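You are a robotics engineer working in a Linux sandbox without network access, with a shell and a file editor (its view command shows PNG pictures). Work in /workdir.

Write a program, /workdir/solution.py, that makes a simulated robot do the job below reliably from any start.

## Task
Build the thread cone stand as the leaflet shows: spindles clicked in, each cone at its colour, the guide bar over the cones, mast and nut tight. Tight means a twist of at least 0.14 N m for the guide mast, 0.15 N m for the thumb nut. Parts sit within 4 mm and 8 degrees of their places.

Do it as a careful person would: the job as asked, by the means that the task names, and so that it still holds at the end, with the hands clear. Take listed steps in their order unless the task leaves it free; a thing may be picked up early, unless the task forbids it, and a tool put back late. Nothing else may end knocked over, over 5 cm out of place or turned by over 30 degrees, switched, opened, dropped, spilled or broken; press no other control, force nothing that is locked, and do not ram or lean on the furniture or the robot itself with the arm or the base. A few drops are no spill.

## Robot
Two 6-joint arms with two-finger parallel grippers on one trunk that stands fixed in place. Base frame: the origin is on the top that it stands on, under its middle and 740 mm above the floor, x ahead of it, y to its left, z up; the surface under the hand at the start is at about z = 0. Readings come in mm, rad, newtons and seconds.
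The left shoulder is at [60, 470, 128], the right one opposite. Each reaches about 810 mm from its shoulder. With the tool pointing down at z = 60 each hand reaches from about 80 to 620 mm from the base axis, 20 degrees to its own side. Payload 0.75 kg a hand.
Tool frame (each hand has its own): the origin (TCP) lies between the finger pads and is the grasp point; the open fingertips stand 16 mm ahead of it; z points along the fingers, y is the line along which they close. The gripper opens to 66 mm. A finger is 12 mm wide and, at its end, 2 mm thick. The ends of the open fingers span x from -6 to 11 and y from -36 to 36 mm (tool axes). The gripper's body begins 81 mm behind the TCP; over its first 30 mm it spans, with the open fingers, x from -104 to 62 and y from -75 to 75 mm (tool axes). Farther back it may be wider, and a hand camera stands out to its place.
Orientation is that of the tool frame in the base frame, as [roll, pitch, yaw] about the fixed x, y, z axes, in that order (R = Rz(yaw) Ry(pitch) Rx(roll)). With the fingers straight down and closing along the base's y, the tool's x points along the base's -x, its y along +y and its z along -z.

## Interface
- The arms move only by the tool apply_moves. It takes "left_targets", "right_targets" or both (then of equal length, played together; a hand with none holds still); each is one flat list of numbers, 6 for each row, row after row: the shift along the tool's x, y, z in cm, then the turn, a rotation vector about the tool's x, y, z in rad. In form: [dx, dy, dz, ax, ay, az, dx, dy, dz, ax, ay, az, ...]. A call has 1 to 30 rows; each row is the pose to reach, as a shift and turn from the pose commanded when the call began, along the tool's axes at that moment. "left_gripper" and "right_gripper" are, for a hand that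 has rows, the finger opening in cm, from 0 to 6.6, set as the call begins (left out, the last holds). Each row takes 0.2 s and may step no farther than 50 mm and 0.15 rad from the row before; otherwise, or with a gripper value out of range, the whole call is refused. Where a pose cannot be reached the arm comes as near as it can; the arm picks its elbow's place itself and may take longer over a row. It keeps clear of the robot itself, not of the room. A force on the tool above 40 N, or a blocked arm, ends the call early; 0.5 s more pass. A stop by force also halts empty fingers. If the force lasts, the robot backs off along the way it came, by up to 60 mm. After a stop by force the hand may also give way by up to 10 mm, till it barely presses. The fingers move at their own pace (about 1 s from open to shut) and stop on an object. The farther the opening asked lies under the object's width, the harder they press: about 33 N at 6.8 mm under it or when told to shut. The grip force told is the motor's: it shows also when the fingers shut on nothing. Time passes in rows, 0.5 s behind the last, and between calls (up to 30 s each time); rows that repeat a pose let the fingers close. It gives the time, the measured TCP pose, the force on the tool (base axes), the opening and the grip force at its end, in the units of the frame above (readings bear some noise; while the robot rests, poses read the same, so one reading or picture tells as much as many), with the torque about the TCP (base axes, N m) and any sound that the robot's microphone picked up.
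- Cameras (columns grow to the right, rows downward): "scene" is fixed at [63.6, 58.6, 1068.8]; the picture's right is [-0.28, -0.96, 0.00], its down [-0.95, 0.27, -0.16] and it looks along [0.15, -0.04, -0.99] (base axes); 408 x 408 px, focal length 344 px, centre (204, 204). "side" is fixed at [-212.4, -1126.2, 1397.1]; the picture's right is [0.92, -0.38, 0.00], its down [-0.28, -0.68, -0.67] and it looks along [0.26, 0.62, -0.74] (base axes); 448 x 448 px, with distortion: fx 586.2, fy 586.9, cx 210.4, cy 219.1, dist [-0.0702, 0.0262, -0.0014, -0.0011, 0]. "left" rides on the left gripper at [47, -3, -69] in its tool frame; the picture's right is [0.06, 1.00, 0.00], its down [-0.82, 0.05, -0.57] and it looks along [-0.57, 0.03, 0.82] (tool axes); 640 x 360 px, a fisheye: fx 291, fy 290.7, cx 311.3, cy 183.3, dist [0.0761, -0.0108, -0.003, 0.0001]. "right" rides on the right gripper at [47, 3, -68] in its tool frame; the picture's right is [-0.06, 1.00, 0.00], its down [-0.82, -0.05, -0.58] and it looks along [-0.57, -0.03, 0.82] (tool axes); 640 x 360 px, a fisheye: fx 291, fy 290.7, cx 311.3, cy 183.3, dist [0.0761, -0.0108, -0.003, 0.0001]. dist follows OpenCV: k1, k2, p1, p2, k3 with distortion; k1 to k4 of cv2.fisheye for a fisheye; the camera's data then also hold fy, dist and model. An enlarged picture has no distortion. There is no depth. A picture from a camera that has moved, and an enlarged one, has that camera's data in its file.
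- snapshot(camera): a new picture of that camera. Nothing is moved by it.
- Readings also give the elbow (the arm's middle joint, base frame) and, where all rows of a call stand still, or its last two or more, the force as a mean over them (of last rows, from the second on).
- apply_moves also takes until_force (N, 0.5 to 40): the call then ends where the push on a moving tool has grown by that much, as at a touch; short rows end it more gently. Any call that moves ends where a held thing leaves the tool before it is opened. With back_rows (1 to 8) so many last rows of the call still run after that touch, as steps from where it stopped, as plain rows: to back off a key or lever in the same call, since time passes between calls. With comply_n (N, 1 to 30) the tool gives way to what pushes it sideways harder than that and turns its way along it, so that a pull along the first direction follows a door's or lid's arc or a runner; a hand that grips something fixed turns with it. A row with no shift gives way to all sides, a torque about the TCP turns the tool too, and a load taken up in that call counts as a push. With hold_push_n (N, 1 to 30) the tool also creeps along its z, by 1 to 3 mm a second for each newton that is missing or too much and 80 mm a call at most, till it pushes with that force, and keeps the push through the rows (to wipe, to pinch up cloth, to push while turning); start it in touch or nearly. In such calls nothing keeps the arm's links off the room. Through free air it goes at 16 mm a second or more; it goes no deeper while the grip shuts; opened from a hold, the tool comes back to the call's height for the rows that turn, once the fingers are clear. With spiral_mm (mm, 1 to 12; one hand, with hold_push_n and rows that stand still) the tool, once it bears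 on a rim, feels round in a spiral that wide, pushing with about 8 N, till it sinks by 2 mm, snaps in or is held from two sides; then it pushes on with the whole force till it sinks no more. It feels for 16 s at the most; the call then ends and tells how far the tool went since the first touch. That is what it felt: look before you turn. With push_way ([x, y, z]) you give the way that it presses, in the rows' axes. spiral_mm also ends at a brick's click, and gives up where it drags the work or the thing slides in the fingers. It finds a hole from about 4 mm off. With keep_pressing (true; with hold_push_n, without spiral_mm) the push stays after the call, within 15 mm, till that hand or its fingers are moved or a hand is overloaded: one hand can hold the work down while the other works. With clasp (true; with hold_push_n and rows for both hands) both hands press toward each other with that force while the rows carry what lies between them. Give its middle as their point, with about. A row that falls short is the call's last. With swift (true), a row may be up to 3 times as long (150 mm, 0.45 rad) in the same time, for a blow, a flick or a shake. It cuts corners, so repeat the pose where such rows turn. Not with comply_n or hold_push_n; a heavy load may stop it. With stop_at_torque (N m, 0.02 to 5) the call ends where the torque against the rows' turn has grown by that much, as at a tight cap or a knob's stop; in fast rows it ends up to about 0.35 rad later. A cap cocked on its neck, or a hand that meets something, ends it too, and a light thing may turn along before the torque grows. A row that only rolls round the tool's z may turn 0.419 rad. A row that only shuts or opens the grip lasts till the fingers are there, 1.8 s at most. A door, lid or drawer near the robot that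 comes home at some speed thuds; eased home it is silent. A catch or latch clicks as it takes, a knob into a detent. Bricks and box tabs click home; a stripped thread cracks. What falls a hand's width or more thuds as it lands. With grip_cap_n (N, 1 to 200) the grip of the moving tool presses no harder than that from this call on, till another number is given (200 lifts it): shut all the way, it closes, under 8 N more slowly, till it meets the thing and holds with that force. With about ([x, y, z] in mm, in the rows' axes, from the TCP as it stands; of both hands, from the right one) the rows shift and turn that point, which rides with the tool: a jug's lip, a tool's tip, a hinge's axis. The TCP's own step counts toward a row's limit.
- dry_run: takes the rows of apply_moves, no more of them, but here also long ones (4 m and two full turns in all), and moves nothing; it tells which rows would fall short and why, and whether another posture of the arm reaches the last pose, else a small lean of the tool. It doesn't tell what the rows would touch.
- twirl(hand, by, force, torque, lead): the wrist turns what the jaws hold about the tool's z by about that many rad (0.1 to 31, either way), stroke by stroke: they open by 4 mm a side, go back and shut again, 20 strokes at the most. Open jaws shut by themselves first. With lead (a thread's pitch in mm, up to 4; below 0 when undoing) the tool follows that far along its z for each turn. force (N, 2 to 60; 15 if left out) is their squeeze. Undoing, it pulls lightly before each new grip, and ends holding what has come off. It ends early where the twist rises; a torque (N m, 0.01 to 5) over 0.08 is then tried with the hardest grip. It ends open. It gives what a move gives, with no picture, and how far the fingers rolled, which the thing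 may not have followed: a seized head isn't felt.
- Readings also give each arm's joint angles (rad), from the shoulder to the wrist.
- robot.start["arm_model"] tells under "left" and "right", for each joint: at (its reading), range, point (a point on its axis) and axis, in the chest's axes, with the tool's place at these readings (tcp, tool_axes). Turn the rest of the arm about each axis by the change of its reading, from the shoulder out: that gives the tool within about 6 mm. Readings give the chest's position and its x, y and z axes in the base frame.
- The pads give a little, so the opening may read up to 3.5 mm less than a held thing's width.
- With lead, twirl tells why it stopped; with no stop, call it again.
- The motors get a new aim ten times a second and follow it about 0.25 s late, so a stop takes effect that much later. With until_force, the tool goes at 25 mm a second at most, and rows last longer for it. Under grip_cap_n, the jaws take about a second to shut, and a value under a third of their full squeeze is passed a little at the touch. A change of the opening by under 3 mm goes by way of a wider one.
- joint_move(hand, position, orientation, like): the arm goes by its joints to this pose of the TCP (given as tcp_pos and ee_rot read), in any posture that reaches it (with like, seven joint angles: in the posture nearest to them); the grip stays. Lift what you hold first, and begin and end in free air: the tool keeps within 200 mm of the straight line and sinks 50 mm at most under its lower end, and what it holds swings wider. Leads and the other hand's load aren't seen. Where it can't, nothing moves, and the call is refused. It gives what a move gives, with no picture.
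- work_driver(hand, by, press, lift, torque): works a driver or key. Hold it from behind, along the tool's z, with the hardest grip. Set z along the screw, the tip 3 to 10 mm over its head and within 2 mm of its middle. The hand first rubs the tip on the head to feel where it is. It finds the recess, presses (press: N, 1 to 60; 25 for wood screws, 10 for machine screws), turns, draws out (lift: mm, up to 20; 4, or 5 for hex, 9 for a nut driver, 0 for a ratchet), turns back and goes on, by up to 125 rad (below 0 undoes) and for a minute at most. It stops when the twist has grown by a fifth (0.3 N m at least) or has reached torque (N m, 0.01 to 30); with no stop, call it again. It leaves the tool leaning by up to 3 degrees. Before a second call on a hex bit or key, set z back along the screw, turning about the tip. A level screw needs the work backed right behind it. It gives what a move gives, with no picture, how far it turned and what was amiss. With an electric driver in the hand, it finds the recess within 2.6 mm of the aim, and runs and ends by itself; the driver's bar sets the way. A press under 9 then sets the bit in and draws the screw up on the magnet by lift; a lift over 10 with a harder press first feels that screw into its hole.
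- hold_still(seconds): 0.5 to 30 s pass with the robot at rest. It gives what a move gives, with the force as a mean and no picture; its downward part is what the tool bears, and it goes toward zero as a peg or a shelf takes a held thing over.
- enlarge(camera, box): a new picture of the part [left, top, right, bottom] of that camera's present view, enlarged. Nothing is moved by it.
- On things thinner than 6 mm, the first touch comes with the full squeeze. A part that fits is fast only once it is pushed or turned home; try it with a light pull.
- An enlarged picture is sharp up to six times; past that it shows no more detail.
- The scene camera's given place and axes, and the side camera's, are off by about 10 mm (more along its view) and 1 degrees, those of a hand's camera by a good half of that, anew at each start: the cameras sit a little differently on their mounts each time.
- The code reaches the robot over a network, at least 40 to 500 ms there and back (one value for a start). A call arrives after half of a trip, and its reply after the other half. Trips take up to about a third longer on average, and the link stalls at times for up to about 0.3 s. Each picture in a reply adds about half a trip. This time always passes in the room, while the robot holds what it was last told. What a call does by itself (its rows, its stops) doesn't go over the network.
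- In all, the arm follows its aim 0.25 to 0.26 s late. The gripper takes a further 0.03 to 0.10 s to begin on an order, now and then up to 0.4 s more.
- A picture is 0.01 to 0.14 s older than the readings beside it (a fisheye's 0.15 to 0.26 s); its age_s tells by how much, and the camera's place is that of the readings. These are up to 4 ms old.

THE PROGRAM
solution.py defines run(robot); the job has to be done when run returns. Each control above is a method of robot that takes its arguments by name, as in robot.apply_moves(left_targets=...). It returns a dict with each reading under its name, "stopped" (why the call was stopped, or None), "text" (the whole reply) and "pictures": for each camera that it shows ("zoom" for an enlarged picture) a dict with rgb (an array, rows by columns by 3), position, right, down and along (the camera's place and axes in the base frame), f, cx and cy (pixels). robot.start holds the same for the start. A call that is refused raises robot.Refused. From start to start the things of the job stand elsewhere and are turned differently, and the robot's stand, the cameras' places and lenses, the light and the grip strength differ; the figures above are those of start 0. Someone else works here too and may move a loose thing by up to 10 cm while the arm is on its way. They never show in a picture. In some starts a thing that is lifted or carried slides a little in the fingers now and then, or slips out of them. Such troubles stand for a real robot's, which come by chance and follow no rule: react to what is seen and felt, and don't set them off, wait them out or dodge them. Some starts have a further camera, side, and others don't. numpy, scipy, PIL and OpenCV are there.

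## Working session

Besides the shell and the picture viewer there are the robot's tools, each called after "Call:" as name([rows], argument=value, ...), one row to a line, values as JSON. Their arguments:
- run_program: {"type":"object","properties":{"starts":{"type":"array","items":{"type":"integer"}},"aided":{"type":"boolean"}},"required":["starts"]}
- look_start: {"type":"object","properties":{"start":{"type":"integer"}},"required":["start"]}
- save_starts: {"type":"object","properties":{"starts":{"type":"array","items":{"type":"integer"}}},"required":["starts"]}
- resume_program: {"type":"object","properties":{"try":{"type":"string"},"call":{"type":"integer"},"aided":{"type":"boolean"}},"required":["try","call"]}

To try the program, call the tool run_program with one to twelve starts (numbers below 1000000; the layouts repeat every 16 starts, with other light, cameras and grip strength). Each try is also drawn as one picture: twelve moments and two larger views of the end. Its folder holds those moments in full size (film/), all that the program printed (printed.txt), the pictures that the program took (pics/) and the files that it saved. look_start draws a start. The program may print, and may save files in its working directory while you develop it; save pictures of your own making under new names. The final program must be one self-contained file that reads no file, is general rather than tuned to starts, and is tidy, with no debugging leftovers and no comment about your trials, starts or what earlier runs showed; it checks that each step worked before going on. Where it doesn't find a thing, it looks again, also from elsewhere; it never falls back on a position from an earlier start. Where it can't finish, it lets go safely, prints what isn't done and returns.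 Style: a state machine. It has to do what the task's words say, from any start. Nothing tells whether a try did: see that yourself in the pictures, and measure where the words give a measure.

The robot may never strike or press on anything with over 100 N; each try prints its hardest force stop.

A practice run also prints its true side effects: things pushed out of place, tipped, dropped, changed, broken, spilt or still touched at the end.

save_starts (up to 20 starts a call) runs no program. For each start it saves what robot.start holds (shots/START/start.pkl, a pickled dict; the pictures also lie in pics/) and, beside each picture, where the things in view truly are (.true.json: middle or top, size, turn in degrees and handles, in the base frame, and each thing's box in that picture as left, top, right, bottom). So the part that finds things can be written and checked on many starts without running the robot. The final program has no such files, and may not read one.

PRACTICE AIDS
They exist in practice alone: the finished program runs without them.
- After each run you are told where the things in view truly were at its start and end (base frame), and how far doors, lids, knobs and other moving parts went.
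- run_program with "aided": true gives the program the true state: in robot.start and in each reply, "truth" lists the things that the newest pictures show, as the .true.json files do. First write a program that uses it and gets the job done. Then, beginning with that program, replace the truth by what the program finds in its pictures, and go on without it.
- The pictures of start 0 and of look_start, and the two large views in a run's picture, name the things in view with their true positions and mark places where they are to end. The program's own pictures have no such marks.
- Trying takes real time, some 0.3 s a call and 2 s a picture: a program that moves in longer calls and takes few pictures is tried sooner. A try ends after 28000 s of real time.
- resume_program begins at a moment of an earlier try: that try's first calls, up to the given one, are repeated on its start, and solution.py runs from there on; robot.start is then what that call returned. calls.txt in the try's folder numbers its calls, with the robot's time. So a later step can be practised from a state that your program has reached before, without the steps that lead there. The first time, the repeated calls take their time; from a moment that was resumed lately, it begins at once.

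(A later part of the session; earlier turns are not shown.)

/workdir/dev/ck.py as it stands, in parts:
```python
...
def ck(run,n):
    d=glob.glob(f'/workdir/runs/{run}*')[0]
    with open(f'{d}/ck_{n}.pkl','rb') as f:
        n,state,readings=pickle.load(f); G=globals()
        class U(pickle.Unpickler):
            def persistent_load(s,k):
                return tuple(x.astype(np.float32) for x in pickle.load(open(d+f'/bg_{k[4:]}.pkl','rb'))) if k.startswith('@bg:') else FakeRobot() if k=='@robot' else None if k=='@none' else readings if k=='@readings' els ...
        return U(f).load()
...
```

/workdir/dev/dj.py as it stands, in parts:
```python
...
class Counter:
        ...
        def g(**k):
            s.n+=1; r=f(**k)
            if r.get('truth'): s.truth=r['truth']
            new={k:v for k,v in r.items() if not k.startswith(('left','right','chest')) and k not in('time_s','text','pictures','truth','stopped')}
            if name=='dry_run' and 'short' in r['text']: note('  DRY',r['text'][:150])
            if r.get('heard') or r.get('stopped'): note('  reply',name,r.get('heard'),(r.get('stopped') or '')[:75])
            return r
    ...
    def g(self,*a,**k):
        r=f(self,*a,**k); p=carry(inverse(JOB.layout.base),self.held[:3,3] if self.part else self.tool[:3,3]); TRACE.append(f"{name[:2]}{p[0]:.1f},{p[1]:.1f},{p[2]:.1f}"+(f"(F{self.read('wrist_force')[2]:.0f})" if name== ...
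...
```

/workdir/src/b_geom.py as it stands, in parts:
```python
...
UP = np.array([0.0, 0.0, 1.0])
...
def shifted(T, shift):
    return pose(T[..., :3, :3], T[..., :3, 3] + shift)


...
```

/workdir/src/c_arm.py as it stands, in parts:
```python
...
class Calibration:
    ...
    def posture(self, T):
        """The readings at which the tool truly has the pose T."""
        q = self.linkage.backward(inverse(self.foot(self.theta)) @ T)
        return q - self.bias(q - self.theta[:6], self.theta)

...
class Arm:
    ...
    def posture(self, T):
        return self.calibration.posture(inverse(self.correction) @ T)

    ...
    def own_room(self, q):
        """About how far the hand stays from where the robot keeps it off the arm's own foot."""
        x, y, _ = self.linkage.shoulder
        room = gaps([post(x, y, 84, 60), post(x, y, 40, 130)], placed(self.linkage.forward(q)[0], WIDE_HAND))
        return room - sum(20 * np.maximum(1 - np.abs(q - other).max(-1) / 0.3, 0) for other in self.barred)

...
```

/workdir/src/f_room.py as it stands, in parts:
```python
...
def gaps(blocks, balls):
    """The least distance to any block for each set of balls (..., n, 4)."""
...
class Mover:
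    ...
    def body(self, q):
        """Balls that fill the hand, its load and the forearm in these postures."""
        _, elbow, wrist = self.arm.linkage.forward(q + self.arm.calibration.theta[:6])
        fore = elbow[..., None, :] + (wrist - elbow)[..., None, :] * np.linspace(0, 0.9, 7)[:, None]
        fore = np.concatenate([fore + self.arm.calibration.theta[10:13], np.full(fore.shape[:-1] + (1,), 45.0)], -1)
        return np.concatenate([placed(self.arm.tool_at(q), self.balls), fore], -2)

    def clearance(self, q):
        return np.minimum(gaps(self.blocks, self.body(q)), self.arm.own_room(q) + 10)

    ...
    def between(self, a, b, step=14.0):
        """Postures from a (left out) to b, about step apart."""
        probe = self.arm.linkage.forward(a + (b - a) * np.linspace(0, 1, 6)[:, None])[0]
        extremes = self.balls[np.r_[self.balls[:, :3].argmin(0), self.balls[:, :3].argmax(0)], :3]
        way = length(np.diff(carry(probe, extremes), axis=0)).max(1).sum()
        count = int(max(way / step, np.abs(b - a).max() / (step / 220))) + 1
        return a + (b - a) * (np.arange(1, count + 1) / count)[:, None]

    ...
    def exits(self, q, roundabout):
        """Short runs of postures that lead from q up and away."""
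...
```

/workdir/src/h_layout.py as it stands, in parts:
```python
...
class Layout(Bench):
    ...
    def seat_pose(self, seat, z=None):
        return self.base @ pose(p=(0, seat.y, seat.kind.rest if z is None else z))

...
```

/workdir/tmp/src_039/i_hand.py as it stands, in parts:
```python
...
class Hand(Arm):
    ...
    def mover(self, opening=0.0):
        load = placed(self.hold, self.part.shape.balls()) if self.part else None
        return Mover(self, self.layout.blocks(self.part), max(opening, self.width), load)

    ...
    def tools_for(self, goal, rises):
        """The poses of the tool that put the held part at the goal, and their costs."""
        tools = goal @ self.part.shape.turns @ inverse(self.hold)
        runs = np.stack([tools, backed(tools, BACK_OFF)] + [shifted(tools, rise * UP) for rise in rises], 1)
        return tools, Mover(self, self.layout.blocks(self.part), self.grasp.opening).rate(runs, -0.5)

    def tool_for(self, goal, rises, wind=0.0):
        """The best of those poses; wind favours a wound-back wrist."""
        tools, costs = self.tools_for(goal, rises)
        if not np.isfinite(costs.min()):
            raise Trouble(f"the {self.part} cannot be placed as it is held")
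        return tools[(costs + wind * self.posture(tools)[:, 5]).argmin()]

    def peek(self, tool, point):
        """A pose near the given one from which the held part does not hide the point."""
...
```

```bash
cd /workdir; n=$(grep -n "no free way" runs/040_start100/notes.txt | head -1 | cut -d: -f1); sed -n "$((n+30)),$((n+125))p" runs/040_start100/notes.txt | grep -v "RECOVER\|CARRY_ON" | cut -c1-200; ls runs/040_start100/
```

```text
[570] SURVEY t=1130 real 1107 
[581]   look (69, 440) [-0.   0.2  0.4] [-0.  0. -0.] sd 1.5 base [324.1  56.7] 0.20
[581]     try amber cone 0.74 [ 327.3 -263.7    9.9] 0
[581]     try rack 0.54 [262.6 341.   10.1] 1
[581]     try bar 0.52 [457.3  46.8  21.9] 0
[581]     try nut 0.72 [ 480.2 -140.2    8.8] 2
[581]   stock 0s lost |
[581] CALIBRATE t=1137 real 1117 
[581] CHOOSE t=1137 real 1117 
[581] PICK t=1137 real 1117 right amber cone -> amber cone at +50 mm h=56 lean=60
[583]   look (0, 64) [-0.4 -0.6 -0. ] [ 0.  -0.  -0.1] sd 0.5 base [324.1  56.7] 0.20
[584]   fit CONE 0.74 moved [-0.1  0.8  0.1] [ 1.1 -0.7 -0. ] at [   2.3 -320.7    9.1] [-0.1 -0.3]
[589]   settle  gl4.1,-316.3,68.8 st4.0,-316.4,69.3 st3.3,-315.8,69.6 st2.7,-316.7,69.3 
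[590]   shut 37.7 32.9
[592]   fit CONE 0.69 moved [ 0.1 -0.2  0.2] [ 0.1  0.2 -0. ] at [   2.7 -318.2   40.1] [-0.  -0.8]
[592] PLACE t=1162 real 1132 
[592] TROUBLE the right arm finds no free way
[593]   look (0, 23) [0.3 0.5 0.6] [ 0.  -0.1 -0. ] sd 0.5 base [324.1  56.7] 0.20
[594]   fit CONE 0.68 moved [-0. -0.  0.] [-0.1  0.   0. ] at [   3.  -317.8   40.1] [ 0.1 -0.6]
[594] PLACE t=1162 real 1139 
[594] TROUBLE the right arm finds no free way
[595]   look (0, 21) [0.2 0.1 0.7] [-0.  -0.2 -0.1] sd 0.5 base [324.1  56.7] 0.20
[596]   fit CONE 0.68 moved [-0. -0. -0.] [-0.  0.  0.] at [   3.  -317.8   40.1] [ 0.1 -0.6]
[596] PLACE t=1162 real 1144 
[596] TROUBLE the right arm finds no free way
[597]   look (0, 21) [ 0.2 -0.1  1. ] [-0.  -0.2 -0.1] sd 0.5 base [324.1  56.7] 0.20
[598]   fit CONE 0.69 moved [-0. -0. -0.] [-0.  0.  0.] at [   3.  -317.8   40.1] [ 0.1 -0.6]
[598] PLACE t=1162 real 1149 
[598] TROUBLE the right arm finds no free way
[599]   look (0, 19) [ 0.2 -0.4  1.2] [-0.1 -0.2 -0.1] sd 0.5 base [324.1  56.7] 0.20
[600]   fit CONE 0.68 moved [-0. -0. -0.] [-0.  0.  0.] at [   3.  -317.8   40.1] [ 0.1 -0.5]
[600] PLACE t=1162 real 1155 
[600] TROUBLE the right arm finds no free way
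[600] PUT_AWAY t=1162 real 1157 
[602]   look (0, 26) [ 0.  -0.1  0.2] [-0. -0. -0.] sd 0.5 base [324.1  56.7] 0.20
[603]   fit CONE 0.68 moved [ 0. -0. -0.] [ 0. -0.  0.] at [   5.  -318.2   38.9] [-0.1 -0.3]
[607]   lower  gl5.1,-319.6,14.2 gl5.4,-319.5,11.0 si5.2,-320.1,8.8(F7) si5.0,-320.3,9.0(F8) 
[609] SURVEY t=1189 real 1171 
[620]   look (70, 497) [-0.1 -0.1 -0.2] [ 0. -0. -0.] sd 1.5 base [324.1  56.7] 0.20
[620]     try amber cone 0.73 [ 329.8 -263.1   10. ] 0
[620]     try rack 0.54 [262.6 341.   10.1] 1
[620]     try bar 0.51 [457.4  46.8  21.8] 0
[620]     try nut 0.72 [ 480.2 -140.2    8.8] 2
[620]   stock 0s lost |
[620] CALIBRATE t=1196 real 1181 
[620] CHOOSE t=1196 real 1181 
[620] PICK t=1196 real 1181 right amber cone -> amber cone at +50 mm h=56 lean=-60
[622]   look (25, 118) [-0.7  0.3 -0.5] [-0.1 -0.  -0. ] sd 0.5 base [324.2  56.8] 0.16
[623]   fit CONE 0.85 moved [-0.2  0.8 -0.4] [ 0.1  0.3 -0. ] at [   5.  -319.6    8.5] [ 0.2 -0.1]
[628]   settle  gl10.6,-322.9,66.1 st12.9,-320.9,67.3 st11.9,-321.3,66.7 st10.9,-321.1,66.4 
[629]   shut 36.7 32.9
[631]   fit CONE 0.78 moved [-0.4 -0.8  0.3] [-1.2  0.4  0. ] at [   5.6 -319.7   38.1] [0.4 0.8]
[631] PLACE t=1218 real 1194 
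[636]   look (15, 25) [-0.3 -0.9 -0.2] [-0.1  0.1 -0.1] sd 0.5 base [323.8  56.8] 0.19
[637]   fit CONE 0.78 moved [-0.   0.1 -0.2] [ 0.1 -0.1  0. ] at [ -0.6  48.7 114.7] [ 0.5 -0.3]
[643]   feed True gl-0.2,49.7,95.4 si-0.6,49.3,84.8(F1) 
[651]   lower  si-0.6,49.3,84.8(F1) gl-1.2,50.3,71.2 gl-1.8,49.3,47.6 gl-1.8,48.9,32.4 si-1.5,49.2,32.4(F5) 
[651] LET_GO t=1250 real 1226 
[654] INSPECT t=1254 real 1229 
[655]   look (19, 225) [ 0.6 -0.5  0.2] [0.  0.1 0. ] sd 0.5 base [324.   55.8] 0.15
[656]   fit CONE 0.84 moved [ 1.   0.9 -0.1] [1.5 0.5 0. ] at [-0.8 51.1 32.3] [-0.2  0. ]
[656] CHOOSE t=1254 real 1232 
[656] PICK t=1254 real 1232 left bar -> bar h=12.5 lean=-12
[663]   look (11, 58) [ 0.   0.5 -0.5] [ 0.  0. -0.] sd 0.5 base [324.2  55.7] 0.18
[664]   fit BAR 0.48 moved [ 0.5  1.  -2.2] [-0.  0. -0.] at [134.   -8.3  18.7] [-0. -0.]
[670]   settle  gl134.6,-5.0,36.2 st134.1,-4.7,33.0 gl135.1,-6.1,38.0 st135.2,-6.2,38.3 st135.1,-6.2,38.6 
[671]   shut 19.0 32.5
[673]   fit BAR 0.58 moved [-0.3 -0.6  0.8] [-0.3  0.1 -0.1] at [134.6  -9.2  47.7] [0.1 0.2]
[673] PLACE t=1293 real 1257 
[675]   look (11, 113) [-0.   0.2 -0.2] [0.  0.  0.1] sd 0.5 base [324.2  55.7] 0.19
[676]   fit BAR 0.66 moved [-0.  -0.1 -0.1] [ 0. -0.  0.] at [-18.6   8.4 213.1] [-0.1 -0.2]
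[677]   fit MAST 0.60 moved [0. 0. 0.] [-0.6 -0.2 -0. ] at [ 0.  0. 25.] [-0.2  0.6]
[685]   feed True gl0.0,1.2,196.5 st-0.0,1.4,196.2 st-0.2,1.6,196.1 st-1.1,2.7,195.7 st-0.7,2.2,196.9 si0.4,0.8,189.1(F0) si0.5,0.1,185.9(F-0) 
[687]   lower  si0.5,0.1,185.9(F-0) gl0.5,0.4,175.8 si0.4,0.4,175.6(F11) 
[687] LET_GO t=1313 real 1282 
[689] INSPECT t=1317 real 1286 
[690]   look (22, 127) [0.1 0.2 0.1] [-0.  -0.   0.1] sd 0.5 base [323.9  56.3] 0.21
[691]   fit BAR 0.43 moved [-0.5  0.2 -2.9] [-0.1  0.  -0.1] at [  0.1   0.1 172.7] [ 0.8 -1.2]
[691] CHOOSE t=1317 real 1289 
[691] PICK t=1317 real 1290 right nut -> None h=12 lean=0
[695]   look (10, 161) [-0.2 -0.2  0.5] [ 0.1 -0.1 -0. ] sd 0.5 base [324.   56.8] 0.20
[696]   fit NUT 0.68 moved [-0.8 -0.4  0.3] [0.1 1.8 0. ] at [ 154.4 -198.     9.3] [ 0.5 -0.1]
[702]   settle  gl155.0,-198.6,30.2 si154.6,-199.1,27.7(F1) st155.5,-197.8,28.9 st155.5,-197.1,28.3 st155.5,-197.2,27.8 
[703]   shut 26.9 32.8
[705]   fit NUT 0.73 moved [ 0.4 -0.3 -0.4] [ 0.1 -0.8 -0. ] at [ 155.  -196.4   41. ] [-0.3 -0.7]
[705] SET_DOWN t=1350 real 1314 
[710]   look (27, 55) [0.3 0.  0.3] [-0. -0.  0.] sd 0.5 base [324.2  56.5] 0.17
bg_scene.pkl
bg_side.pkl
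calls.txt
ck_0.pkl
ck_107.pkl
ck_109.pkl
ck_111.pkl
ck_123.pkl
ck_125.pkl
ck_137.pkl
ck_139.pkl
ck_150.pkl
ck_152.pkl
ck_163.pkl
ck_165.pkl
ck_184.pkl
ck_186.pkl
ck_197.pkl
ck_217.pkl
ck_219.pkl
ck_221.pkl
ck_230.pkl
ck_24.pkl
ck_242.pkl
ck_244.pkl
ck_246.pkl
ck_256.pkl
ck_271.pkl
ck_273.pkl
ck_275.pkl
ck_283.pkl
ck_298.pkl
ck_300.pkl
ck_302.pkl
ck_312.pkl
ck_329.pkl
ck_331.pkl
ck_333.pkl
ck_344.pkl
ck_359.pkl
ck_361.pkl
ck_363.pkl
ck_374.pkl
ck_390.pkl
ck_392.pkl
ck_394.pkl
ck_4.pkl
ck_410.pkl
ck_425.pkl
ck_427.pkl
ck_429.pkl
ck_434.pkl
ck_436.pkl
ck_457.pkl
ck_465.pkl
ck_477.pkl
ck_479.pkl
ck_481.pkl
ck_492.pkl
ck_50.pkl
ck_503.pkl
ck_505.pkl
ck_507.pkl
ck_517.pkl
ck_533.pkl
ck_536.pkl
ck_538.pkl
ck_552.pkl
ck_554.pkl
ck_556.pkl
ck_558.pkl
ck_560.pkl
ck_570.pkl
ck_581.pkl
ck_592.pkl
ck_594.pkl
ck_596.pkl
ck_598.pkl
ck_600.pkl
ck_609.pkl
ck_620.pkl
ck_631.pkl
ck_651.pkl
ck_654.pkl
ck_656.pkl
ck_673.pkl
ck_687.pkl
ck_689.pkl
ck_691.pkl
ck_705.pkl
ck_722.pkl
ck_741.pkl
ck_754.pkl
ck_756.pkl
ck_758.pkl
ck_76.pkl
ck_760.pkl
ck_771.pkl
ck_773.pkl
ck_775.pkl
ck_786.pkl
ck_788.pkl
ck_790.pkl
ck_801.pkl
ck_803.pkl
ck_805.pkl
ck_816.pkl
ck_818.pkl
ck_820.pkl
ck_831.pkl
ck_833.pkl
ck_835.pkl
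ck_85.pkl
ck_853.pkl
ck_855.pkl
ck_857.pkl
film
film.png
notes.txt
pics
printed.txt
solution.py
stock_14.jpg
stock_24.jpg
stock_447.jpg
stock_457.jpg
stock_53.jpg
stock_56.jpg
stock_581.jpg
stock_59.jpg
stock_61.jpg
stock_620.jpg
stock_63.jpg
stock_66.jpg
stock_69.jpg
stock_72.jpg
stock_74.jpg
stock_76.jpg
table_14.jpg
table_14.pkl
table_24.jpg
table_24.pkl
table_447.jpg
table_447.pkl
table_457.jpg
table_457.pkl
table_53.jpg
table_53.pkl
table_56.jpg
table_56.pkl
table_581.jpg
table_581.pkl
table_59.jpg
table_59.pkl
table_61.jpg
table_61.pkl
table_620.jpg
table_620.pkl
table_63.jpg
table_63.pkl
table_66.jpg
table_66.pkl
table_69.jpg
table_69.pkl
table_72.jpg
table_72.pkl
table_74.jpg
table_74.pkl
table_76.jpg
table_76.pkl
views.pkl
```

```bash
cd /workdir; sed -n '/^class Planner/,$p' src/h_layout.py; cat dev/ck.py; cat dev/dj.py | sed -n 1,146p | cut -c1-220 | grep -n "ck_\|pickle\|def " 
```

```text
class Planner:
    """Finds grasps that are free both where a part is and where it goes."""

    def __init__(self, layout, hands):
        self.layout, self.hands = layout, hands

    def rate(self, hand, part, T, grasps, rises, blocks):
        """The least cost of each grasp with the part at T, and the part's turn that gives it."""
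        costs, turns = np.full(len(grasps), np.inf), [None] * len(grasps)
        for k, grasp in enumerate(grasps):
            tools = T @ part.shape.turns @ grasp.T
            slant = np.abs(tools[:, 2, 1])
            usable = np.nonzero((tools[:, 2, 2] < -0.45) & (slant < 0.4))[0]
            if len(usable):
                runs = np.stack([tools, backed(tools, BACK_OFF)] + [shifted(tools, rise * UP) for rise in rises], 1)[usable]
                cost = Mover(hand, blocks, grasp.opening).rate(runs) + 40 * slant[usable]
                costs[k] = cost.min() + 0.3 * abs(grasp.height - part.kind.balance) * np.sin(tilt_of(T))
                turns[k] = part.shape.turns[usable[cost.argmin()]]
        return costs, turns

    def at_rest(self, part, T):
        blocks = self.layout.blocks(part)
        return [self.rate(hand, part, T, part.kind.grasps, [30], blocks) for hand in self.hands]

    def at_seat(self, part, seat):
        kind, blocks = part.kind, self.layout.blocks(part)
        drop = kind.entry - kind.rest
        costs = [self.rate(hand, part, self.layout.seat_pose(seat), kind.grasps, [drop / 2, drop + 22], blocks)[0]
                 for hand in self.hands]
        return np.array(costs) + np.array([np.inf if kind.name == "nut" and grasp.lean else 0 for grasp in kind.grasps])

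    def best(self, part, picks, places, seat=None, goal=None):
        """The cheapest transfer, and its cost."""
        total = np.array([costs for costs, _ in picks]) + places + [grasp.cost for grasp in part.kind.grasps]
        if part.failures:
            total += np.random.default_rng(part.failures).uniform(0, 5 * min(part.failures, 4), total.shape)
        h, k = np.unravel_index(total.argmin(), total.shape)
        if not np.isfinite(total[h, k]):
            return np.inf, None
        return total[h, k], Transfer(self.hands[h], part, part.kind.grasps[k], picks[h][1][k], seat, goal)

    def screwing(self, seat):
        """The hand that can best turn the seat's part from above, and the tool's pose with the wrist wound back."""
        grasp, options = seat.kind.turning, []
        height = np.clip(seat.part.T[2, 3], seat.kind.rest, seat.kind.rest + seat.kind.thread)
        tools = self.layout.seat_pose(seat, height) @ seat.kind.shape.turns @ grasp.T
        for hand in self.hands:
            tool = tools[np.abs(hand.posture(tools)[:, 5]).argmin()]
            cost = Mover(hand, self.layout.blocks(seat.part), grasp.opening).rate(np.array([[tool, backed(tool, 35)]]))[0]
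            options.append((cost, hand, tools[np.abs(hand.posture(tools)[:, 5] + hand.STROKE - 0.1).argmin()]))
        cost, hand, tool = min(options, key=lambda option: option[0])
        if not np.isfinite(cost):
            raise Trouble(f"no hand can turn the {seat}")
        return hand, tool

    def swinging(self, bar):
        """The hand that can best turn the bar into line."""
        costs = [hand.fork(bar, self.layout.seat_pose(bar.seat))[1] for hand in self.hands]
        if not np.isfinite(min(costs)):
            raise Trouble("no hand can turn the bar")
        return self.hands[np.argmin(costs)]

    def resting_poses(self, part, upright, hands):
        """Free spots on the mat for setting the part down, those in easy reach of the hands first."""
        layout = self.layout
        spots = carry(layout.mat, grid(span(120, 15), span(360, 20), [0.0]))
        blocks = layout.blocks(part)[2:]
        extent = part.shape.radius if upright else part.shape.reach
        room = gaps(blocks, np.c_[spots[:, :2], np.full((len(spots), 2), (20.0, 0.0))][:, None]) - extent
        room = np.minimum(room, 8 - extent - layout.off_mat(spots))
        reach = np.max([np.abs(length(spots[:, :2] - hand.linkage.shoulder[:2]) - 340) for hand in hands], 0)
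        chosen = []
        for i in np.argsort(reach - 2 * np.minimum(room, 30)):
            if room[i] > 12 and len(chosen) < 7 and all(length(spots[i] - other) > 50 for other in chosen):
                chosen.append(spots[i])
        if upright:
            return [part.shape.resting(x, y, MAT_TOP) for x, y, _ in chosen if part.kind.name != "spindle"]
        return [part.shape.resting(x, y, MAT_TOP, azimuth, np.radians(part.kind.lying)) for x, y, _ in chosen[:3]
                for azimuth in np.arange(4) * np.pi / 2]

    def refuge(self, hand):
        """A resting pose at which the hand can leave what it holds, or None."""
        part = hand.part
        for upright in (True, False):
            for T in self.resting_poses(part, upright, [hand]):
                if np.isfinite(hand.tools_for(T, [30, 60])[1].min()):
                    return T
        return None

    def relays(self, part, picks, places, upright, between):
        """Transfers to resting poses from which the part gets on more easily, with their costs."""
        able = [hand for hand, (costs, _) in zip(self.hands, picks) if np.isfinite(costs.min())]
        options, can_stand = [], np.array([0 if abs(grasp.lean) < 1.1 else np.inf for grasp in part.kind.grasps])
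        for T in self.resting_poses(part, upright, self.hands if between else able[:1]) if able else ():
            there = self.at_rest(part, T)
            first, relay = self.best(part, picks, np.array([costs for costs, _ in there]), None, T)
            second, standing_up = (self.best(part, there, onward)[0] for onward in (places, can_stand))
            if tilt_of(T) < tilt_of(part.T) - 1:
                second = min(second, 130 + min(standing_up, 70))
            elif not upright:
                second = min(second, 200 + standing_up, 300 if length((T - part.T)[:2, 3]) > 100 else np.inf)
            options.append((max(first, second) + 25, relay))
        return options

    def easier_end(self, part, places):
        """The pose of a part whose ends are alike, with that end as its top by which it is easier to place."""
        return min((part.T, part.shape.overturned(part.T)), key=lambda T: self.best(part, self.at_rest(part, T), places)[0])

    def next_transfer(self, seats, parts):
        """The best transfer toward one of the seats, if need be by way of a resting pose; None if there is none."""
        pairs = [(seat, part) for seat in seats for part in parts if seat.takes(part)]
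        places = {seat: self.at_seat(part, seat) for seat, part in dict(pairs).items()}
        for part in parts:
            if part.kind.name == "spindle" and tilt_of(part.T) > 1:
                part.T = self.easier_end(part, np.min(list(places.values()), 0))
        picks = {part: self.at_rest(part, part.T) for part in parts}
        options = []
        for seat, part in pairs:
            cost, transfer = self.best(part, picks[part], places[seat], seat)
            options.append((cost + 8 * seats.index(seat) + 10 * part.failures, transfer))
        cost, transfer = min(options, key=lambda option: option[0])
        if cost < 75:
            return transfer
        pairs.sort(key=lambda pair: np.min([costs for costs, _ in picks[pair[1]]]) + 10 * pair[1].failures)
        for upright, between, enough in ((True, True, 100), (True, False, 120), (False, False, 140), (False, True, 140)):
            for seat, part in pairs[:4]:
                if min(cost for cost, _ in options) > enough:
                    options += self.relays(part, picks[part], places[seat], upright, between)
        cost, transfer = min(options, key=lambda option: option[0])
        return transfer if np.isfinite(cost) else None

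    def open_ways(self, part):
        """Free shifts of a part along the surface, first those after which it is easiest to take."""
        layout, middle = self.layout, carry(part.T, part.shape.middle)
        blocks, balls, options = layout.blocks(part)[2:], placed(part.T, part.shape.balls()), []
        places = self.at_seat(part, next(seat for seat in layout.seats if seat.takes(part) and not seat.part))
        for way in ring(12):
            for distance in (40, 80, 130):
                room = gaps(blocks, balls + np.outer(np.arange(0, distance + 1, 10), np.r_[way, 0])[:, None])
                step = layout.level(middle + distance * way) - layout.level(middle)
                if (room.min() < min(room[0], 3) - 1 or step > 0
                        or layout.off_mat(middle + distance * way) > max(layout.off_mat(middle), 40)):
                    break
                picks = self.at_rest(part, shifted(part.T, distance * way + step * UP))
                cost = min(self.best(part, picks, places)[0], self.best(part, picks, 50)[0], 250 - room[-1] - 0.4 * distance)
                options.append((cost + 0.1 * distance, way, distance))
        return [option[1:] for option in sorted(options, key=lambda option: option[0])]

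    def shove(self, part):
        """The hand and the tool's first and last pose for pushing a part out into the open, and the part's shift."""
        layout, middle = self.layout, carry(part.T, part.shape.middle)
        balls, level = placed(part.T, part.shape.balls()), layout.level(middle)
        turns = np.arange(8) * np.pi / 4
        tools = pose(np.array([about(2, side) @ about(1, lean) @ about(2, yaw - side) @ DOWN
                               for lean, side, yaw in grid((0.2, 0.55, 0.9), turns, turns)]))
        corners = carry(tools, TIP_CORNERS)
        tools = shifted(tools, np.c_[middle[:2] - corners[..., :2].mean(1),
                                     level + min(0.7 * (middle[2] - level), 7) - corners[..., 2].min(1)])
        for way, distance in self.open_ways(part):
            in_line = np.abs((middle - balls[:, :3]) @ np.cross(UP, way)) < balls[:, 3] + 12
            behind = ((middle - balls[:, :3]) @ way + balls[:, 3])[in_line].max()
            for gap in (6, 14):
                runs = np.stack([shifted(tools, shift * way) for shift in np.linspace(-gap, distance - 3, 5) - behind], 1)
                runs = np.concatenate([backed(runs[:, :1], BACK_OFF), runs], 1)
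                costs = np.array([Mover(hand, layout.blocks(part), 0).rate(runs)
                                  + Mover(hand, layout.blocks(), 0).rate(runs[:, :2]) for hand in self.hands])
                if np.isfinite(costs.min()):
                    h, k = np.unravel_index(costs.argmin(), costs.shape)
                    return self.hands[h], runs[k, [1, -1]], distance * way
        raise Trouble(f"no hand gets at the {part}")
from core import *
import os
class FakeRobot:
    Refused=Exception
def ck(run,n):
    d=glob.glob(f'/workdir/runs/{run}*')[0]
    with open(f'{d}/ck_{n}.pkl','rb') as f:
        n,state,readings=pickle.load(f); G=globals()
        class U(pickle.Unpickler):
            def persistent_load(s,k):
                return tuple(x.astype(np.float32) for x in pickle.load(open(d+f'/bg_{k[4:]}.pkl','rb'))) if k.startswith('@bg:') else FakeRobot() if k=='@robot' else None if k=='@none' else readings if k=='@readings' else Bench().pictures if k=='@pictures' else KINDS[k[6:]] if k.startswith('@kind:') else G[k]
        return U(f).load()
def cks(run): return sorted(int(f.split('_')[-1][:-4]) for f in glob.glob(f'/workdir/runs/{run}*/ck_*.pkl'))
def before(run,n): return ck(run,max(k for k in cks(run) if k<=n))
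3:import os, pickle, sys, time, traceback
7:    def __init__(s,robot,n=0): s.__dict__.update(_r=robot,n=n,start=robot.start,Refused=robot.Refused,truth=robot.start.get('truth'))
8:    def __getattr__(s,name):
10:        def g(**k):
18:def note(*a):
21:def _name(shape): return next((k for k,o in globals().items() if o is shape),None)
23:def picture(self,camera,box=None):
27:def flush():
30:def slim(v):
34:def fit_shape(shape,prior,spread,view,*a,**k):
42:def fit_edges(self,view,doubt,*a,**k):
47:def tracing(name):
49:    def g(self,*a,**k):
54:def follow(self,path,grip=None,free=True,**k):
59:def twist(self):
62:def traced(cls,name):
64:    def g(self,*a,**k):
72:def fingers(self,opening,*a,**k):
77:def take_stock(self,finder,*a):
81:    pickle.dump({k:x for k,x in finder.view.__dict__.items() if k in('size','focal','centre','fisheye','told','T','hand')},open(f'table_{n}.pkl','wb'))
84:    cv2.imwrite(f'stock_{n}.jpg',im)
87:def ffit(self,part,T):
92:def checkpoint(job,state):
96:    class P(pickle.Pickler):
97:        def persistent_id(s,o):
104:                    if not os.path.exists(f): pickle.dump([x.astype(np.float16) for x in b],open(f,'wb'))
109:    with open(f'ck_{job.link.robot.n}.pkl','wb') as f: pickle.dump((job.link.robot.n,state.__name__,{k:v for k,v in job.link.readings.items() if k!='pictures'}),f); P(f).dump(job)
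110:def restore(path,robot):
112:        n,state,readings=pickle.load(f); c=Counter(robot,n)
113:        class U(pickle.Unpickler):
114:            def persistent_load(s,k):
115:                return tuple(x.astype(np.float32) for x in pickle.load(open(os.path.dirname(path)+f'/bg_{k[4:]}.pkl','rb'))) if k.startswith('@bg:') else c if k=='@robot' else None if k=='@none' else readings if k=='@rea
118:def tru(name,cam='scene'):
121:def run(robot):
126:    def wrap(name):
128:        def g(self):
140:        pickle.dump([slim(v) for v in LOG],open('views.pkl','wb'))
```

```bash
cd /workdir; sed -n '/^class Hand/,$p' src/i_hand.py | sed -n '/def tools_for/,/def click/p' | head -260
```

```text
    def tools_for(self, goal, rises):
        """The poses of the tool that put the held part at the goal, and their costs."""
        tools = goal @ self.part.shape.turns @ inverse(self.hold)
        runs = np.stack([tools, backed(tools, BACK_OFF)] + [shifted(tools, rise * UP) for rise in rises], 1)
        return tools, Mover(self, self.layout.blocks(self.part), self.grasp.opening).rate(runs, -0.5)

    def tool_for(self, goal, rises, wind=0.0):
        """The best of those poses; wind favours a wound-back wrist."""
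        tools, costs = self.tools_for(goal, rises)
        if not np.isfinite(costs.min()):
            raise Trouble(f"the {self.part} cannot be placed as it is held")
        return tools[(costs + wind * self.posture(tools)[:, 5]).argmin()]

    def peek(self, tool, point):
        """A pose near the given one from which the held part does not hide the point."""
        marks = point + np.r_[3.5 * ring(6), [-6 * UP]]
        mover = self.mover()
        for shift in sorted(grid(span(36, 9), span(36, 9), [0, 12]), key=length):
            T = shifted(tool, shift)
            camera = T @ self.calibration.mount()
            local = inverse(T @ self.hold)
            hidden = self.part.shape.hides(carry(local, camera[:3, 3]), carry(local, marks), 1.0)
            hidden |= fingers_hide(T, self.width, camera[:3, 3], marks)
            if not hidden.any() and self.lens.inside(self.lens.project(marks, camera), 10).all():
                if np.isfinite(mover.rate(np.array([[T, tool]]), 8.0)[0]):
                    return T
        return tool

    def find_mouth(self, seat):
        """Where the part's foot is to meet the stand; the top of a spindle or of the mast is measured."""
        mouth, guide = self.layout.seat_pose(seat, seat.kind.entry), self.layout.guide(seat)
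        if guide:
            height = guide.shape.height
            spread = freedom(guide.T, guide.T[:3, 3], turns=np.eye(3)[:2] * 0.8 / height)
            found = self.examine(guide, guide.T, spread, grid(span(8, 8), span(8, 8), [height - 16, height + 4]))
            if found is not None:
                mouth[:2, 3] = carry(found, height * UP)[:2]
        return mouth

    def feed(self, mouth, kind):
        """Centres the part's foot over the mouth and lowers it in, wiggling if it catches. False if it stays out."""
        foot = self.hold[:3, 3]
        for _ in range(7):
            miss, arc = (mouth - self.held)[:3, 3], self.levers(foot)[:, 1]
            aside = miss[:2] - miss[2] * arc[:2] / arc[2]
            if miss[2] > -1.2:
                self.glide(shifted(self.tool, np.r_[aside, miss[2] + 6]), 4)
            elif length(aside) > kind.play / 4:
                self.steer(foot, aside)
            else:
                break
        if length(aside) > 2.5 * kind.play:
            return False
        self.sink(foot, max((self.held - mouth)[2, 3], 0) + min(kind.depth, 3) + 1.5)
        met = self.held[:3, 3]
        for nudge in np.r_[np.zeros((1, 3)), 1.5 * ring(6)]:
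            sunk = (mouth - self.held)[2, 3]
            if sunk > kind.depth or (nudge.any() and sunk < 2):
                break
            if nudge.any():
                self.steer(foot, (met + nudge - self.held[:3, 3])[:2])
            self.sink(foot, 5.5)
        return (mouth - self.held)[2, 3] > kind.depth

    def turn_at(self, T):
        """The held part's turn about the z of T, as far as that turn does not matter."""
        yaw = yaw_of(inverse(T) @ self.held)
        return np.pi * round(yaw / np.pi) if isinstance(self.part.shape, Slab) else yaw

    def lower(self, goal):
        """Slides the held part straight down to the goal's level and on till it rests."""
        start, drop = self.tool, (self.held - goal)[2, 3] - 2
        for stage in np.linspace(0, drop, int(drop / 22) + 2)[1:] if drop > 3 else ():
            self.glide(shifted(start, -stage * UP), 5, free=False)
            if (start - self.tool)[2, 3] < stage - 6:
                break
        stuck = False
        for _ in range(6):
            pressed, stuck = stuck, self.sink(self.hold[:3, 3], 6.0 if stuck else 3.5) < 1.5
            if stuck and (pressed or (self.held - goal)[2, 3] < 2.5):
                break

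    def enter(self, seat):
        """Brings the held part into its seat's mouth."""
        layout, kind = self.layout, seat.kind
        drop = kind.entry - kind.rest
        tool = self.tool_for(layout.seat_pose(seat), [drop / 2, drop + self.HOVER], 4.0 * (kind.name == "nut"))
        hover = shifted(tool, (drop + self.HOVER) * UP)
        if kind.guide:
            hover = self.peek(hover, layout.seat_pose(seat, kind.entry)[:3, 3])
        self.travel(hover)
        for aside in np.r_[np.zeros((2, 3)), 1.5 * ring(5)]:
            self.look()
            self.check_hold()
            mouth = shifted(self.find_mouth(seat), aside)
            over = mouth @ pose(about(2, self.turn_at(mouth))) @ inverse(self.hold)
            self.glide(shifted(over, 14 * UP))
            self.glide(shifted(over, 5 * UP), 4)
            if self.feed(mouth, kind):
                return
            self.glide(shifted(self.tool, 10 * UP), 5, free=False)
            self.glide(hover)
        raise Trouble(f"the {self.part} does not go onto its seat")

    def set_down(self, goal):
        """Puts the held part on the mat at the goal."""
        self.travel(shifted(self.tool_for(goal, [30]), 30 * UP))
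        self.look()
        self.check_hold()
        T = goal @ pose(about(2, self.turn_at(goal))) @ inverse(self.hold)
        self.glide(shifted(T, 5 * UP), 7)
        self.lower(goal)
        self.part.T, self.part.doubt = self.held, 2.0
        self.release(self.grasp.opening)

    def lay_down(self):
        """Lowers whatever is held till it touches, and lets go of it."""
        pad = self.grasp.pad
        while carry(self.tool, pad)[2] > self.layout.level(self.tool[:3, 3]) + 14 and self.holds_something:
            before = self.tool[2, 3]
            self.glide(shifted(self.tool, -7 * UP), 4, free=False)
            if before - self.tool[2, 3] < 3.5 and self.sink(pad, 5.0) < 1.5:
                break
        self.part.T = None
        self.back_off()

    # ---- screwing

    def twist(self):
        return -float(self.read("ft_torque") @ self.tool[:3, 2])

    def stroke(self):
        """One clockwise stroke with what the fingers hold. Where the twist rises it goes on in small
        steps, till that is ample or the fingers slip. Gives the highest twist that lasted, or 0."""
        while not self.spin(self.STROKE, 0.22, stop_at_torque=0.1):
            twists, peak = [], 0.0
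            while len(twists) < 12 and self.command[5] < self.STROKE + 0.15 and peak < self.AMPLE:
                self.spin(self.command[5] + 0.05)
                twists.append(self.twist())
                if len(twists) > 2:
                    peak = max(peak, np.mean(twists[-3:]))
                if len(twists) > 3 and peak < 0.1:
                    break
            if peak > 0.13 or self.command[5] > self.STROKE - 0.2:
                return peak if self.command[5] < self.STROKE + 0.15 or peak > self.AMPLE else 0.0
        return 0.0

    def screw(self, part, T):
        """Gives the part one stroke from the tool's pose T. True if it is tight then."""
        grasp = part.kind.turning
        self.travel(backed(T, 35), grasp.opening)
        self.look()
        self.reach_in(T, grasp.pad, 1.0)
        self.relax()
        self.shut(part, grasp)
        twist = self.stroke()
        self.release(grasp.opening)
        return twist > self.TIGHT

    def fork(self, bar, goal):
        """The best run of tool poses that turns the bar about the mast to the goal, and its cost."""
        grasp = Grasp(BAR, 9, 0, 0, pad=ON_AXIS)
        forks = np.array([pose(p=(0, y, 0)) @ turn_ @ grasp.T for y in (-84, 84, -60, 60) for turn_ in BAR.turns])
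        tools = blend(bar.T, goal, np.linspace(0, 1, 12)) @ forks[:, None]
        runs = np.concatenate([backed(tools[:, :1], 35), tools, backed(tools[:, -1:], 35)], 1)
        costs = Mover(self, self.layout.blocks(bar), 44).rate(runs) + np.repeat([0, 6], 4)
        return tools[costs.argmin()], costs.min()

    def swing(self, bar, goal):
        """Turns the bar about the mast to the goal, with the fingers as a loose fork."""
        tools = self.fork(bar, goal)[0]
        self.travel(backed(tools[0], 35), 44)
        self.look()
        self.reach_in(tools[0], ON_AXIS, 1.5)
        self.fingers(2 * BAR.half[0] + 1)
        self.follow(self.posture(tools), free=False)
        self.settle(tools[-1], ON_AXIS, 0.6)
        bar.T = goal
        self.release(36)

    def clicked(self):
```

```bash
cd /workdir/dev; sed -n '/    def travel/,/    def tools_for/p' ../src/i_hand.py | head -120; cat > k20.py <<'EOF'
from ck import *
job=ck('040_start100',552); hand=job.hand; seat=job.transfer.seat; layout=job.layout; kind=seat.kind
drop=kind.entry-kind.rest
tools,costs=hand.tools_for(layout.seat_pose(seat),[drop/2,drop+hand.HOVER]); print(costs.round(0))
tool=hand.tool_for(layout.seat_pose(seat),[drop/2,drop+hand.HOVER])
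hover=shifted(tool,(drop+hand.HOVER)*UP); hover=hand.peek(hover,layout.seat_pose(seat,kind.entry)[:3,3])
m=hand.mover(); g=hand.posture(hover)
print('q',hand.q.round(2),'goal',g.round(2),'room',m.clearance(np.array([hand.q,g])), hand.own_room(np.array([hand.q,g])))
print(hand.tool[:3].round(2)); print(hover[:3].round(2))
for q in (hand.q,g):
    for run in m.exits(q,False):
        print([ (m.clearance(m.between(a,b)).min().round(0), hand.own_room(m.between(a,b)).min().round(0)) for a,b in zip(run,run[1:])], run[-1].round(2))
    print()
for a in m.exits(hand.q,False)[1:11:3]:
  for b in m.exits(g,False)[1:11:3]:
    p=m.between(a[-1],b[-1]); print(m.clearance(p).min().round(0),hand.own_room(p).min().round(0), gaps(m.blocks,m.body(p)).min().round(0))
EOF
OMP_NUM_THREADS=1 timeout 200 python k20.py
```

```text
    def travel(self, T, opening=None):
        self.correction = np.eye(4)
        self.go(self.posture(T), opening)

    def go(self, q, opening=None):
        if not self.command_known:
            self.renew_command()
        self.mover(opening or 0.0).go(q, opening)

    def withdraw(self):
        """From the start, with nothing seen yet: up and in, then round to the side."""
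        self.renew_command()
        mover = Mover(self, [], 66)
        high = mover.raised(self.q, max(290 - self.tool[2, 3], 0), 60)
        corners = [self.q, high, np.r_[high[0], self.home[1:]], self.home]
        self.follow(np.concatenate([mover.between(a, b, 35) for a, b in zip(corners, corners[1:])]))

    def park(self):
        if np.abs(self.q - self.home).max() > 0.1:
            self.correction = np.eye(4)
            self.go(self.home)

    def settle(self, T, point, tolerance=0.8):
        """Steers a point of the tool to where it lies at the pose T, sideways more closely than in height."""
        for _ in range(4):
            miss = carry(T, point) - carry(self.tool, point)
            if miss[2] < -2.5:
                self.sink(point, -miss[2])
            elif miss[2] > 2.5:
                self.glide(T, 4)
            elif length(miss[:2]) > tolerance:
                self.steer(point, miss[:2])

    def reach_in(self, T, pad, tolerance=0.8):
        """The last stretch to a grasp."""
        if self.mover().clearance(self.line(T, 6)).min() < -0.5:
            raise Trouble("something is in the way of the fingers")
        self.glide(backed(T, 12.0), 11)
        self.glide(T, 5)
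        self.settle(T, pad, tolerance)
        if length(carry(T, pad) - carry(self.tool, pad)) > 6:
            raise Trouble("the fingers do not get to their place")

    def ease_to(self, T):
        """Glides to a pose nearby, unless the way there is tighter than where the hand is."""
        mover, path = self.mover(), self.line(T, 6)
        if self.linkage.slack(path).min() > 0 and mover.clearance(path).min() > min(mover.clearance(self.q) - 2, 5):
            self.glide(T, 6, free=False)

    def release(self, opening):
        """Opens the fingers and draws them back, as far as the arm reaches."""
        self.fingers(opening)
        self.part = None
        path = self.line(backed(self.tool, BACK_OFF), 9)
        self.follow(path[np.minimum.accumulate(self.linkage.slack(path)) > 0])

    def back_off(self):
        """Gets clear of whatever the fingers may touch."""
        self.part = None
        if self.width < 60:
            self.fingers(self.width + 16)
        if self.tool[2, 3] < 260:
            self.ease_to(backed(self.tool, BACK_OFF))

    # ---- taking and placing

    def pick(self, transfer):
        part, grasp = transfer.part, transfer.grasp
        self.travel(backed(part.T @ transfer.grip, BACK_OFF), grasp.opening)
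        self.look()
        expected, part.T = part.T, self.examine(part, part.T, part.shape.wobble(part.T, part.doubt))
        if part.T is None:
            self.layout.misled.append((part.kind, expected))
            raise Trouble(f"the {part} is not where it was")
        if part.failures and 180 in part.kind.fallen:
            part.T = self.way_up(part)
        part.doubt = 1.5
        if part.shape.apart(part.T, expected) > 12:
            raise Trouble(f"the {part} has shifted")
        self.reach_in(part.T @ transfer.grip, grasp.pad)
        self.shut(part, grasp)
        planned = inverse(transfer.grip)
        self.hold = nudged(planned, difference(inverse(self.tool) @ part.T, planned) * [1, 0, 1, 0, 1, 0])
        self.part, self.grasp = part, grasp
        self.glide(shifted(self.tool, self.layout.lift(part) * UP), 5, free=False)
        self.check_hold(1.5)

    def shut(self, part, grasp):
        self.fingers(0)
        if abs(self.width - grasp.width + 2.2) > 4.5 or self.width < 2:
            self.layout.misled.append((part.kind, part.T))
            raise Trouble(f"the fingers did not close on the {part}")

    def shove(self, first, last):
        """Pushes something along with the shut fingers, from one pose of the tool to another."""
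        self.travel(backed(first, BACK_OFF), 0)
        self.look()
        self.reach_in(first, TIP_CORNERS.mean(0), 1.5)
        self.glide(last, 5, free=False)
        self.glide(shifted(last, 5 * unit((first - last)[:3, 3])), 5, free=False)
        self.ease_to(backed(self.tool, BACK_OFF))

    def regain(self):
        """After a mishap: lifts the held part clear, and finds how it now sits in the fingers."""
        if self.mover().clearance(self.q) < 20:
            self.ease_to(shifted(self.tool, 25 * UP))
        self.look()
        self.check_hold(3.0)

    def tools_for(self, goal, rises):
[inf inf inf inf inf inf inf inf inf inf inf inf inf inf inf inf inf inf inf inf 39. inf inf inf inf inf inf inf inf inf inf inf inf inf inf inf]
q [ 0.33  0.61  1.43  0.67  1.87 -2.5 ] goal [ 1.44  1.01  0.41 -0.99  1.49  1.37] room [29.9  9.9] [60. 60.]
[[   0.49   -0.34   -0.8   376.99]
 [  -0.16   -0.94    0.3  -246.78]
 [  -0.86   -0.02   -0.52  100.19]]
[[ -0.51  -0.     0.86 319.04]
 [ -0.01   1.    -0.   106.39]
 [ -0.86  -0.01  -0.51 177.12]]
[] [ 0.33  0.61  1.43  0.67  1.87 -2.5 ]
[(np.float64(40.0), np.float64(60.0))] [ 0.33  0.57  1.39  0.68  1.93 -2.45]
[(np.float64(43.0), np.float64(60.0))] [ 0.33  0.52  1.34  0.71  2.01 -2.39]
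[(np.float64(36.0), np.float64(60.0))] [ 0.26  0.69  1.16  0.67  2.06 -2.43]
[(np.float64(41.0), np.float64(60.0))] [ 0.3   0.4   1.55  0.67  1.96 -2.46]
[(np.float64(43.0), np.float64(60.0))] [ 0.33  0.49  1.25  0.75  2.1  -2.29]
[(np.float64(39.0), np.float64(60.0))] [ 0.25  0.67  0.97  0.75  2.15 -2.28]
[(np.float64(42.0), np.float64(60.0))] [ 0.28  0.26  1.6   0.68  2.04 -2.43]
[(np.float64(43.0), np.float64(60.0))] [ 0.3   0.32  1.34  0.77  2.15 -2.25]
[(np.float64(43.0), np.float64(60.0))] [ 0.23  0.07  1.69  0.68  2.15 -2.39]
[(np.float64(40.0), np.float64(60.0))] [ 0.22  0.52  1.02  0.79  2.15 -2.21]
[(np.float64(42.0), np.float64(60.0))] [ 0.2  -0.04  1.62  0.75  2.15 -2.28]
[(np.float64(43.0), np.float64(60.0)), (np.float64(60.0), np.float64(60.0))] [ 0.25  0.12  1.48  0.78  2.15 -2.24]
[(np.float64(36.0), np.float64(60.0)), (np.float64(51.0), np.float64(60.0))] [ 0.2   0.25  1.41  0.71  2.15 -2.34]
[(np.float64(41.0), np.float64(60.0)), (np.float64(60.0), np.float64(60.0))] [ 0.21 -0.    1.63  0.73  2.15 -2.31]
[(np.float64(43.0), np.float64(60.0)), (np.float64(60.0), np.float64(60.0))] [ 0.25  0.13  1.32  0.88  2.15 -2.09]

[] [ 1.44  1.01  0.41 -0.99  1.49  1.37]
[(np.float64(-7.0), np.float64(60.0))] [ 1.44  1.07  0.45 -0.99  1.58  1.24]
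[(np.float64(-10.0), np.float64(60.0))] [ 1.44  1.02  0.45 -0.99  1.61  1.19]
[(np.float64(-3.0), np.float64(60.0))] [ 1.52  0.99  0.45 -1.01  1.61  1.34]
[(np.float64(-4.0), np.float64(60.0))] [ 1.46  0.74  0.71 -1.    1.49  1.4 ]
[(np.float64(-11.0), np.float64(60.0))] [ 1.44  0.95  0.45 -0.99  1.64  1.14]
[(np.float64(-10.0), np.float64(60.0))] [ 1.54  0.96  0.45 -1.02  1.71  1.2 ]
[(np.float64(-1.0), np.float64(60.0))] [ 1.47  0.61  0.8  -1.    1.53  1.37]
[(np.float64(-9.0), np.float64(60.0))] [ 1.46  0.85  0.45 -1.01  1.71  1.07]
[(np.float64(2.0), np.float64(60.0))] [ 1.5   0.41  0.95 -1.    1.58  1.36]
[(np.float64(-26.0), np.float64(60.0))] [ 1.57  0.84  0.45 -1.06  1.8   1.11]
[(np.float64(3.0), np.float64(60.0))] [ 1.53  0.36  0.82 -1.02  1.69  1.21]
[(np.float64(-10.0), np.float64(60.0)), (np.float64(-11.0), np.float64(60.0))] [ 1.49  0.48  0.95 -0.99  1.67  1.2 ]
[(np.float64(-3.0), np.float64(60.0)), (np.float64(-28.0), np.float64(60.0))] [ 1.58  0.48  0.91 -1.02  1.68  1.33]
[(np.float64(-4.0), np.float64(60.0)), (np.float64(2.0), np.float64(60.0))] [ 1.52  0.38  0.84 -1.01  1.66  1.25]
[(np.float64(-11.0), np.float64(60.0)), (np.float64(-11.0), np.float64(60.0))] [ 1.5   0.47  0.84 -1.01  1.74  1.1 ]

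-30.0 60.0 -30.0
-11.0 60.0 -11.0
22.0 60.0 22.0
-26.0 60.0 -26.0
-26.0 60.0 -26.0
-10.0 60.0 -10.0
22.0 60.0 22.0
-26.0 60.0 -26.0
-25.0 60.0 -25.0
-8.0 60.0 -8.0
22.0 60.0 22.0
-26.0 60.0 -26.0
-24.0 60.0 -24.0
-10.0 60.0 -10.0
22.0 60.0 22.0
-26.0 60.0 -26.0
```

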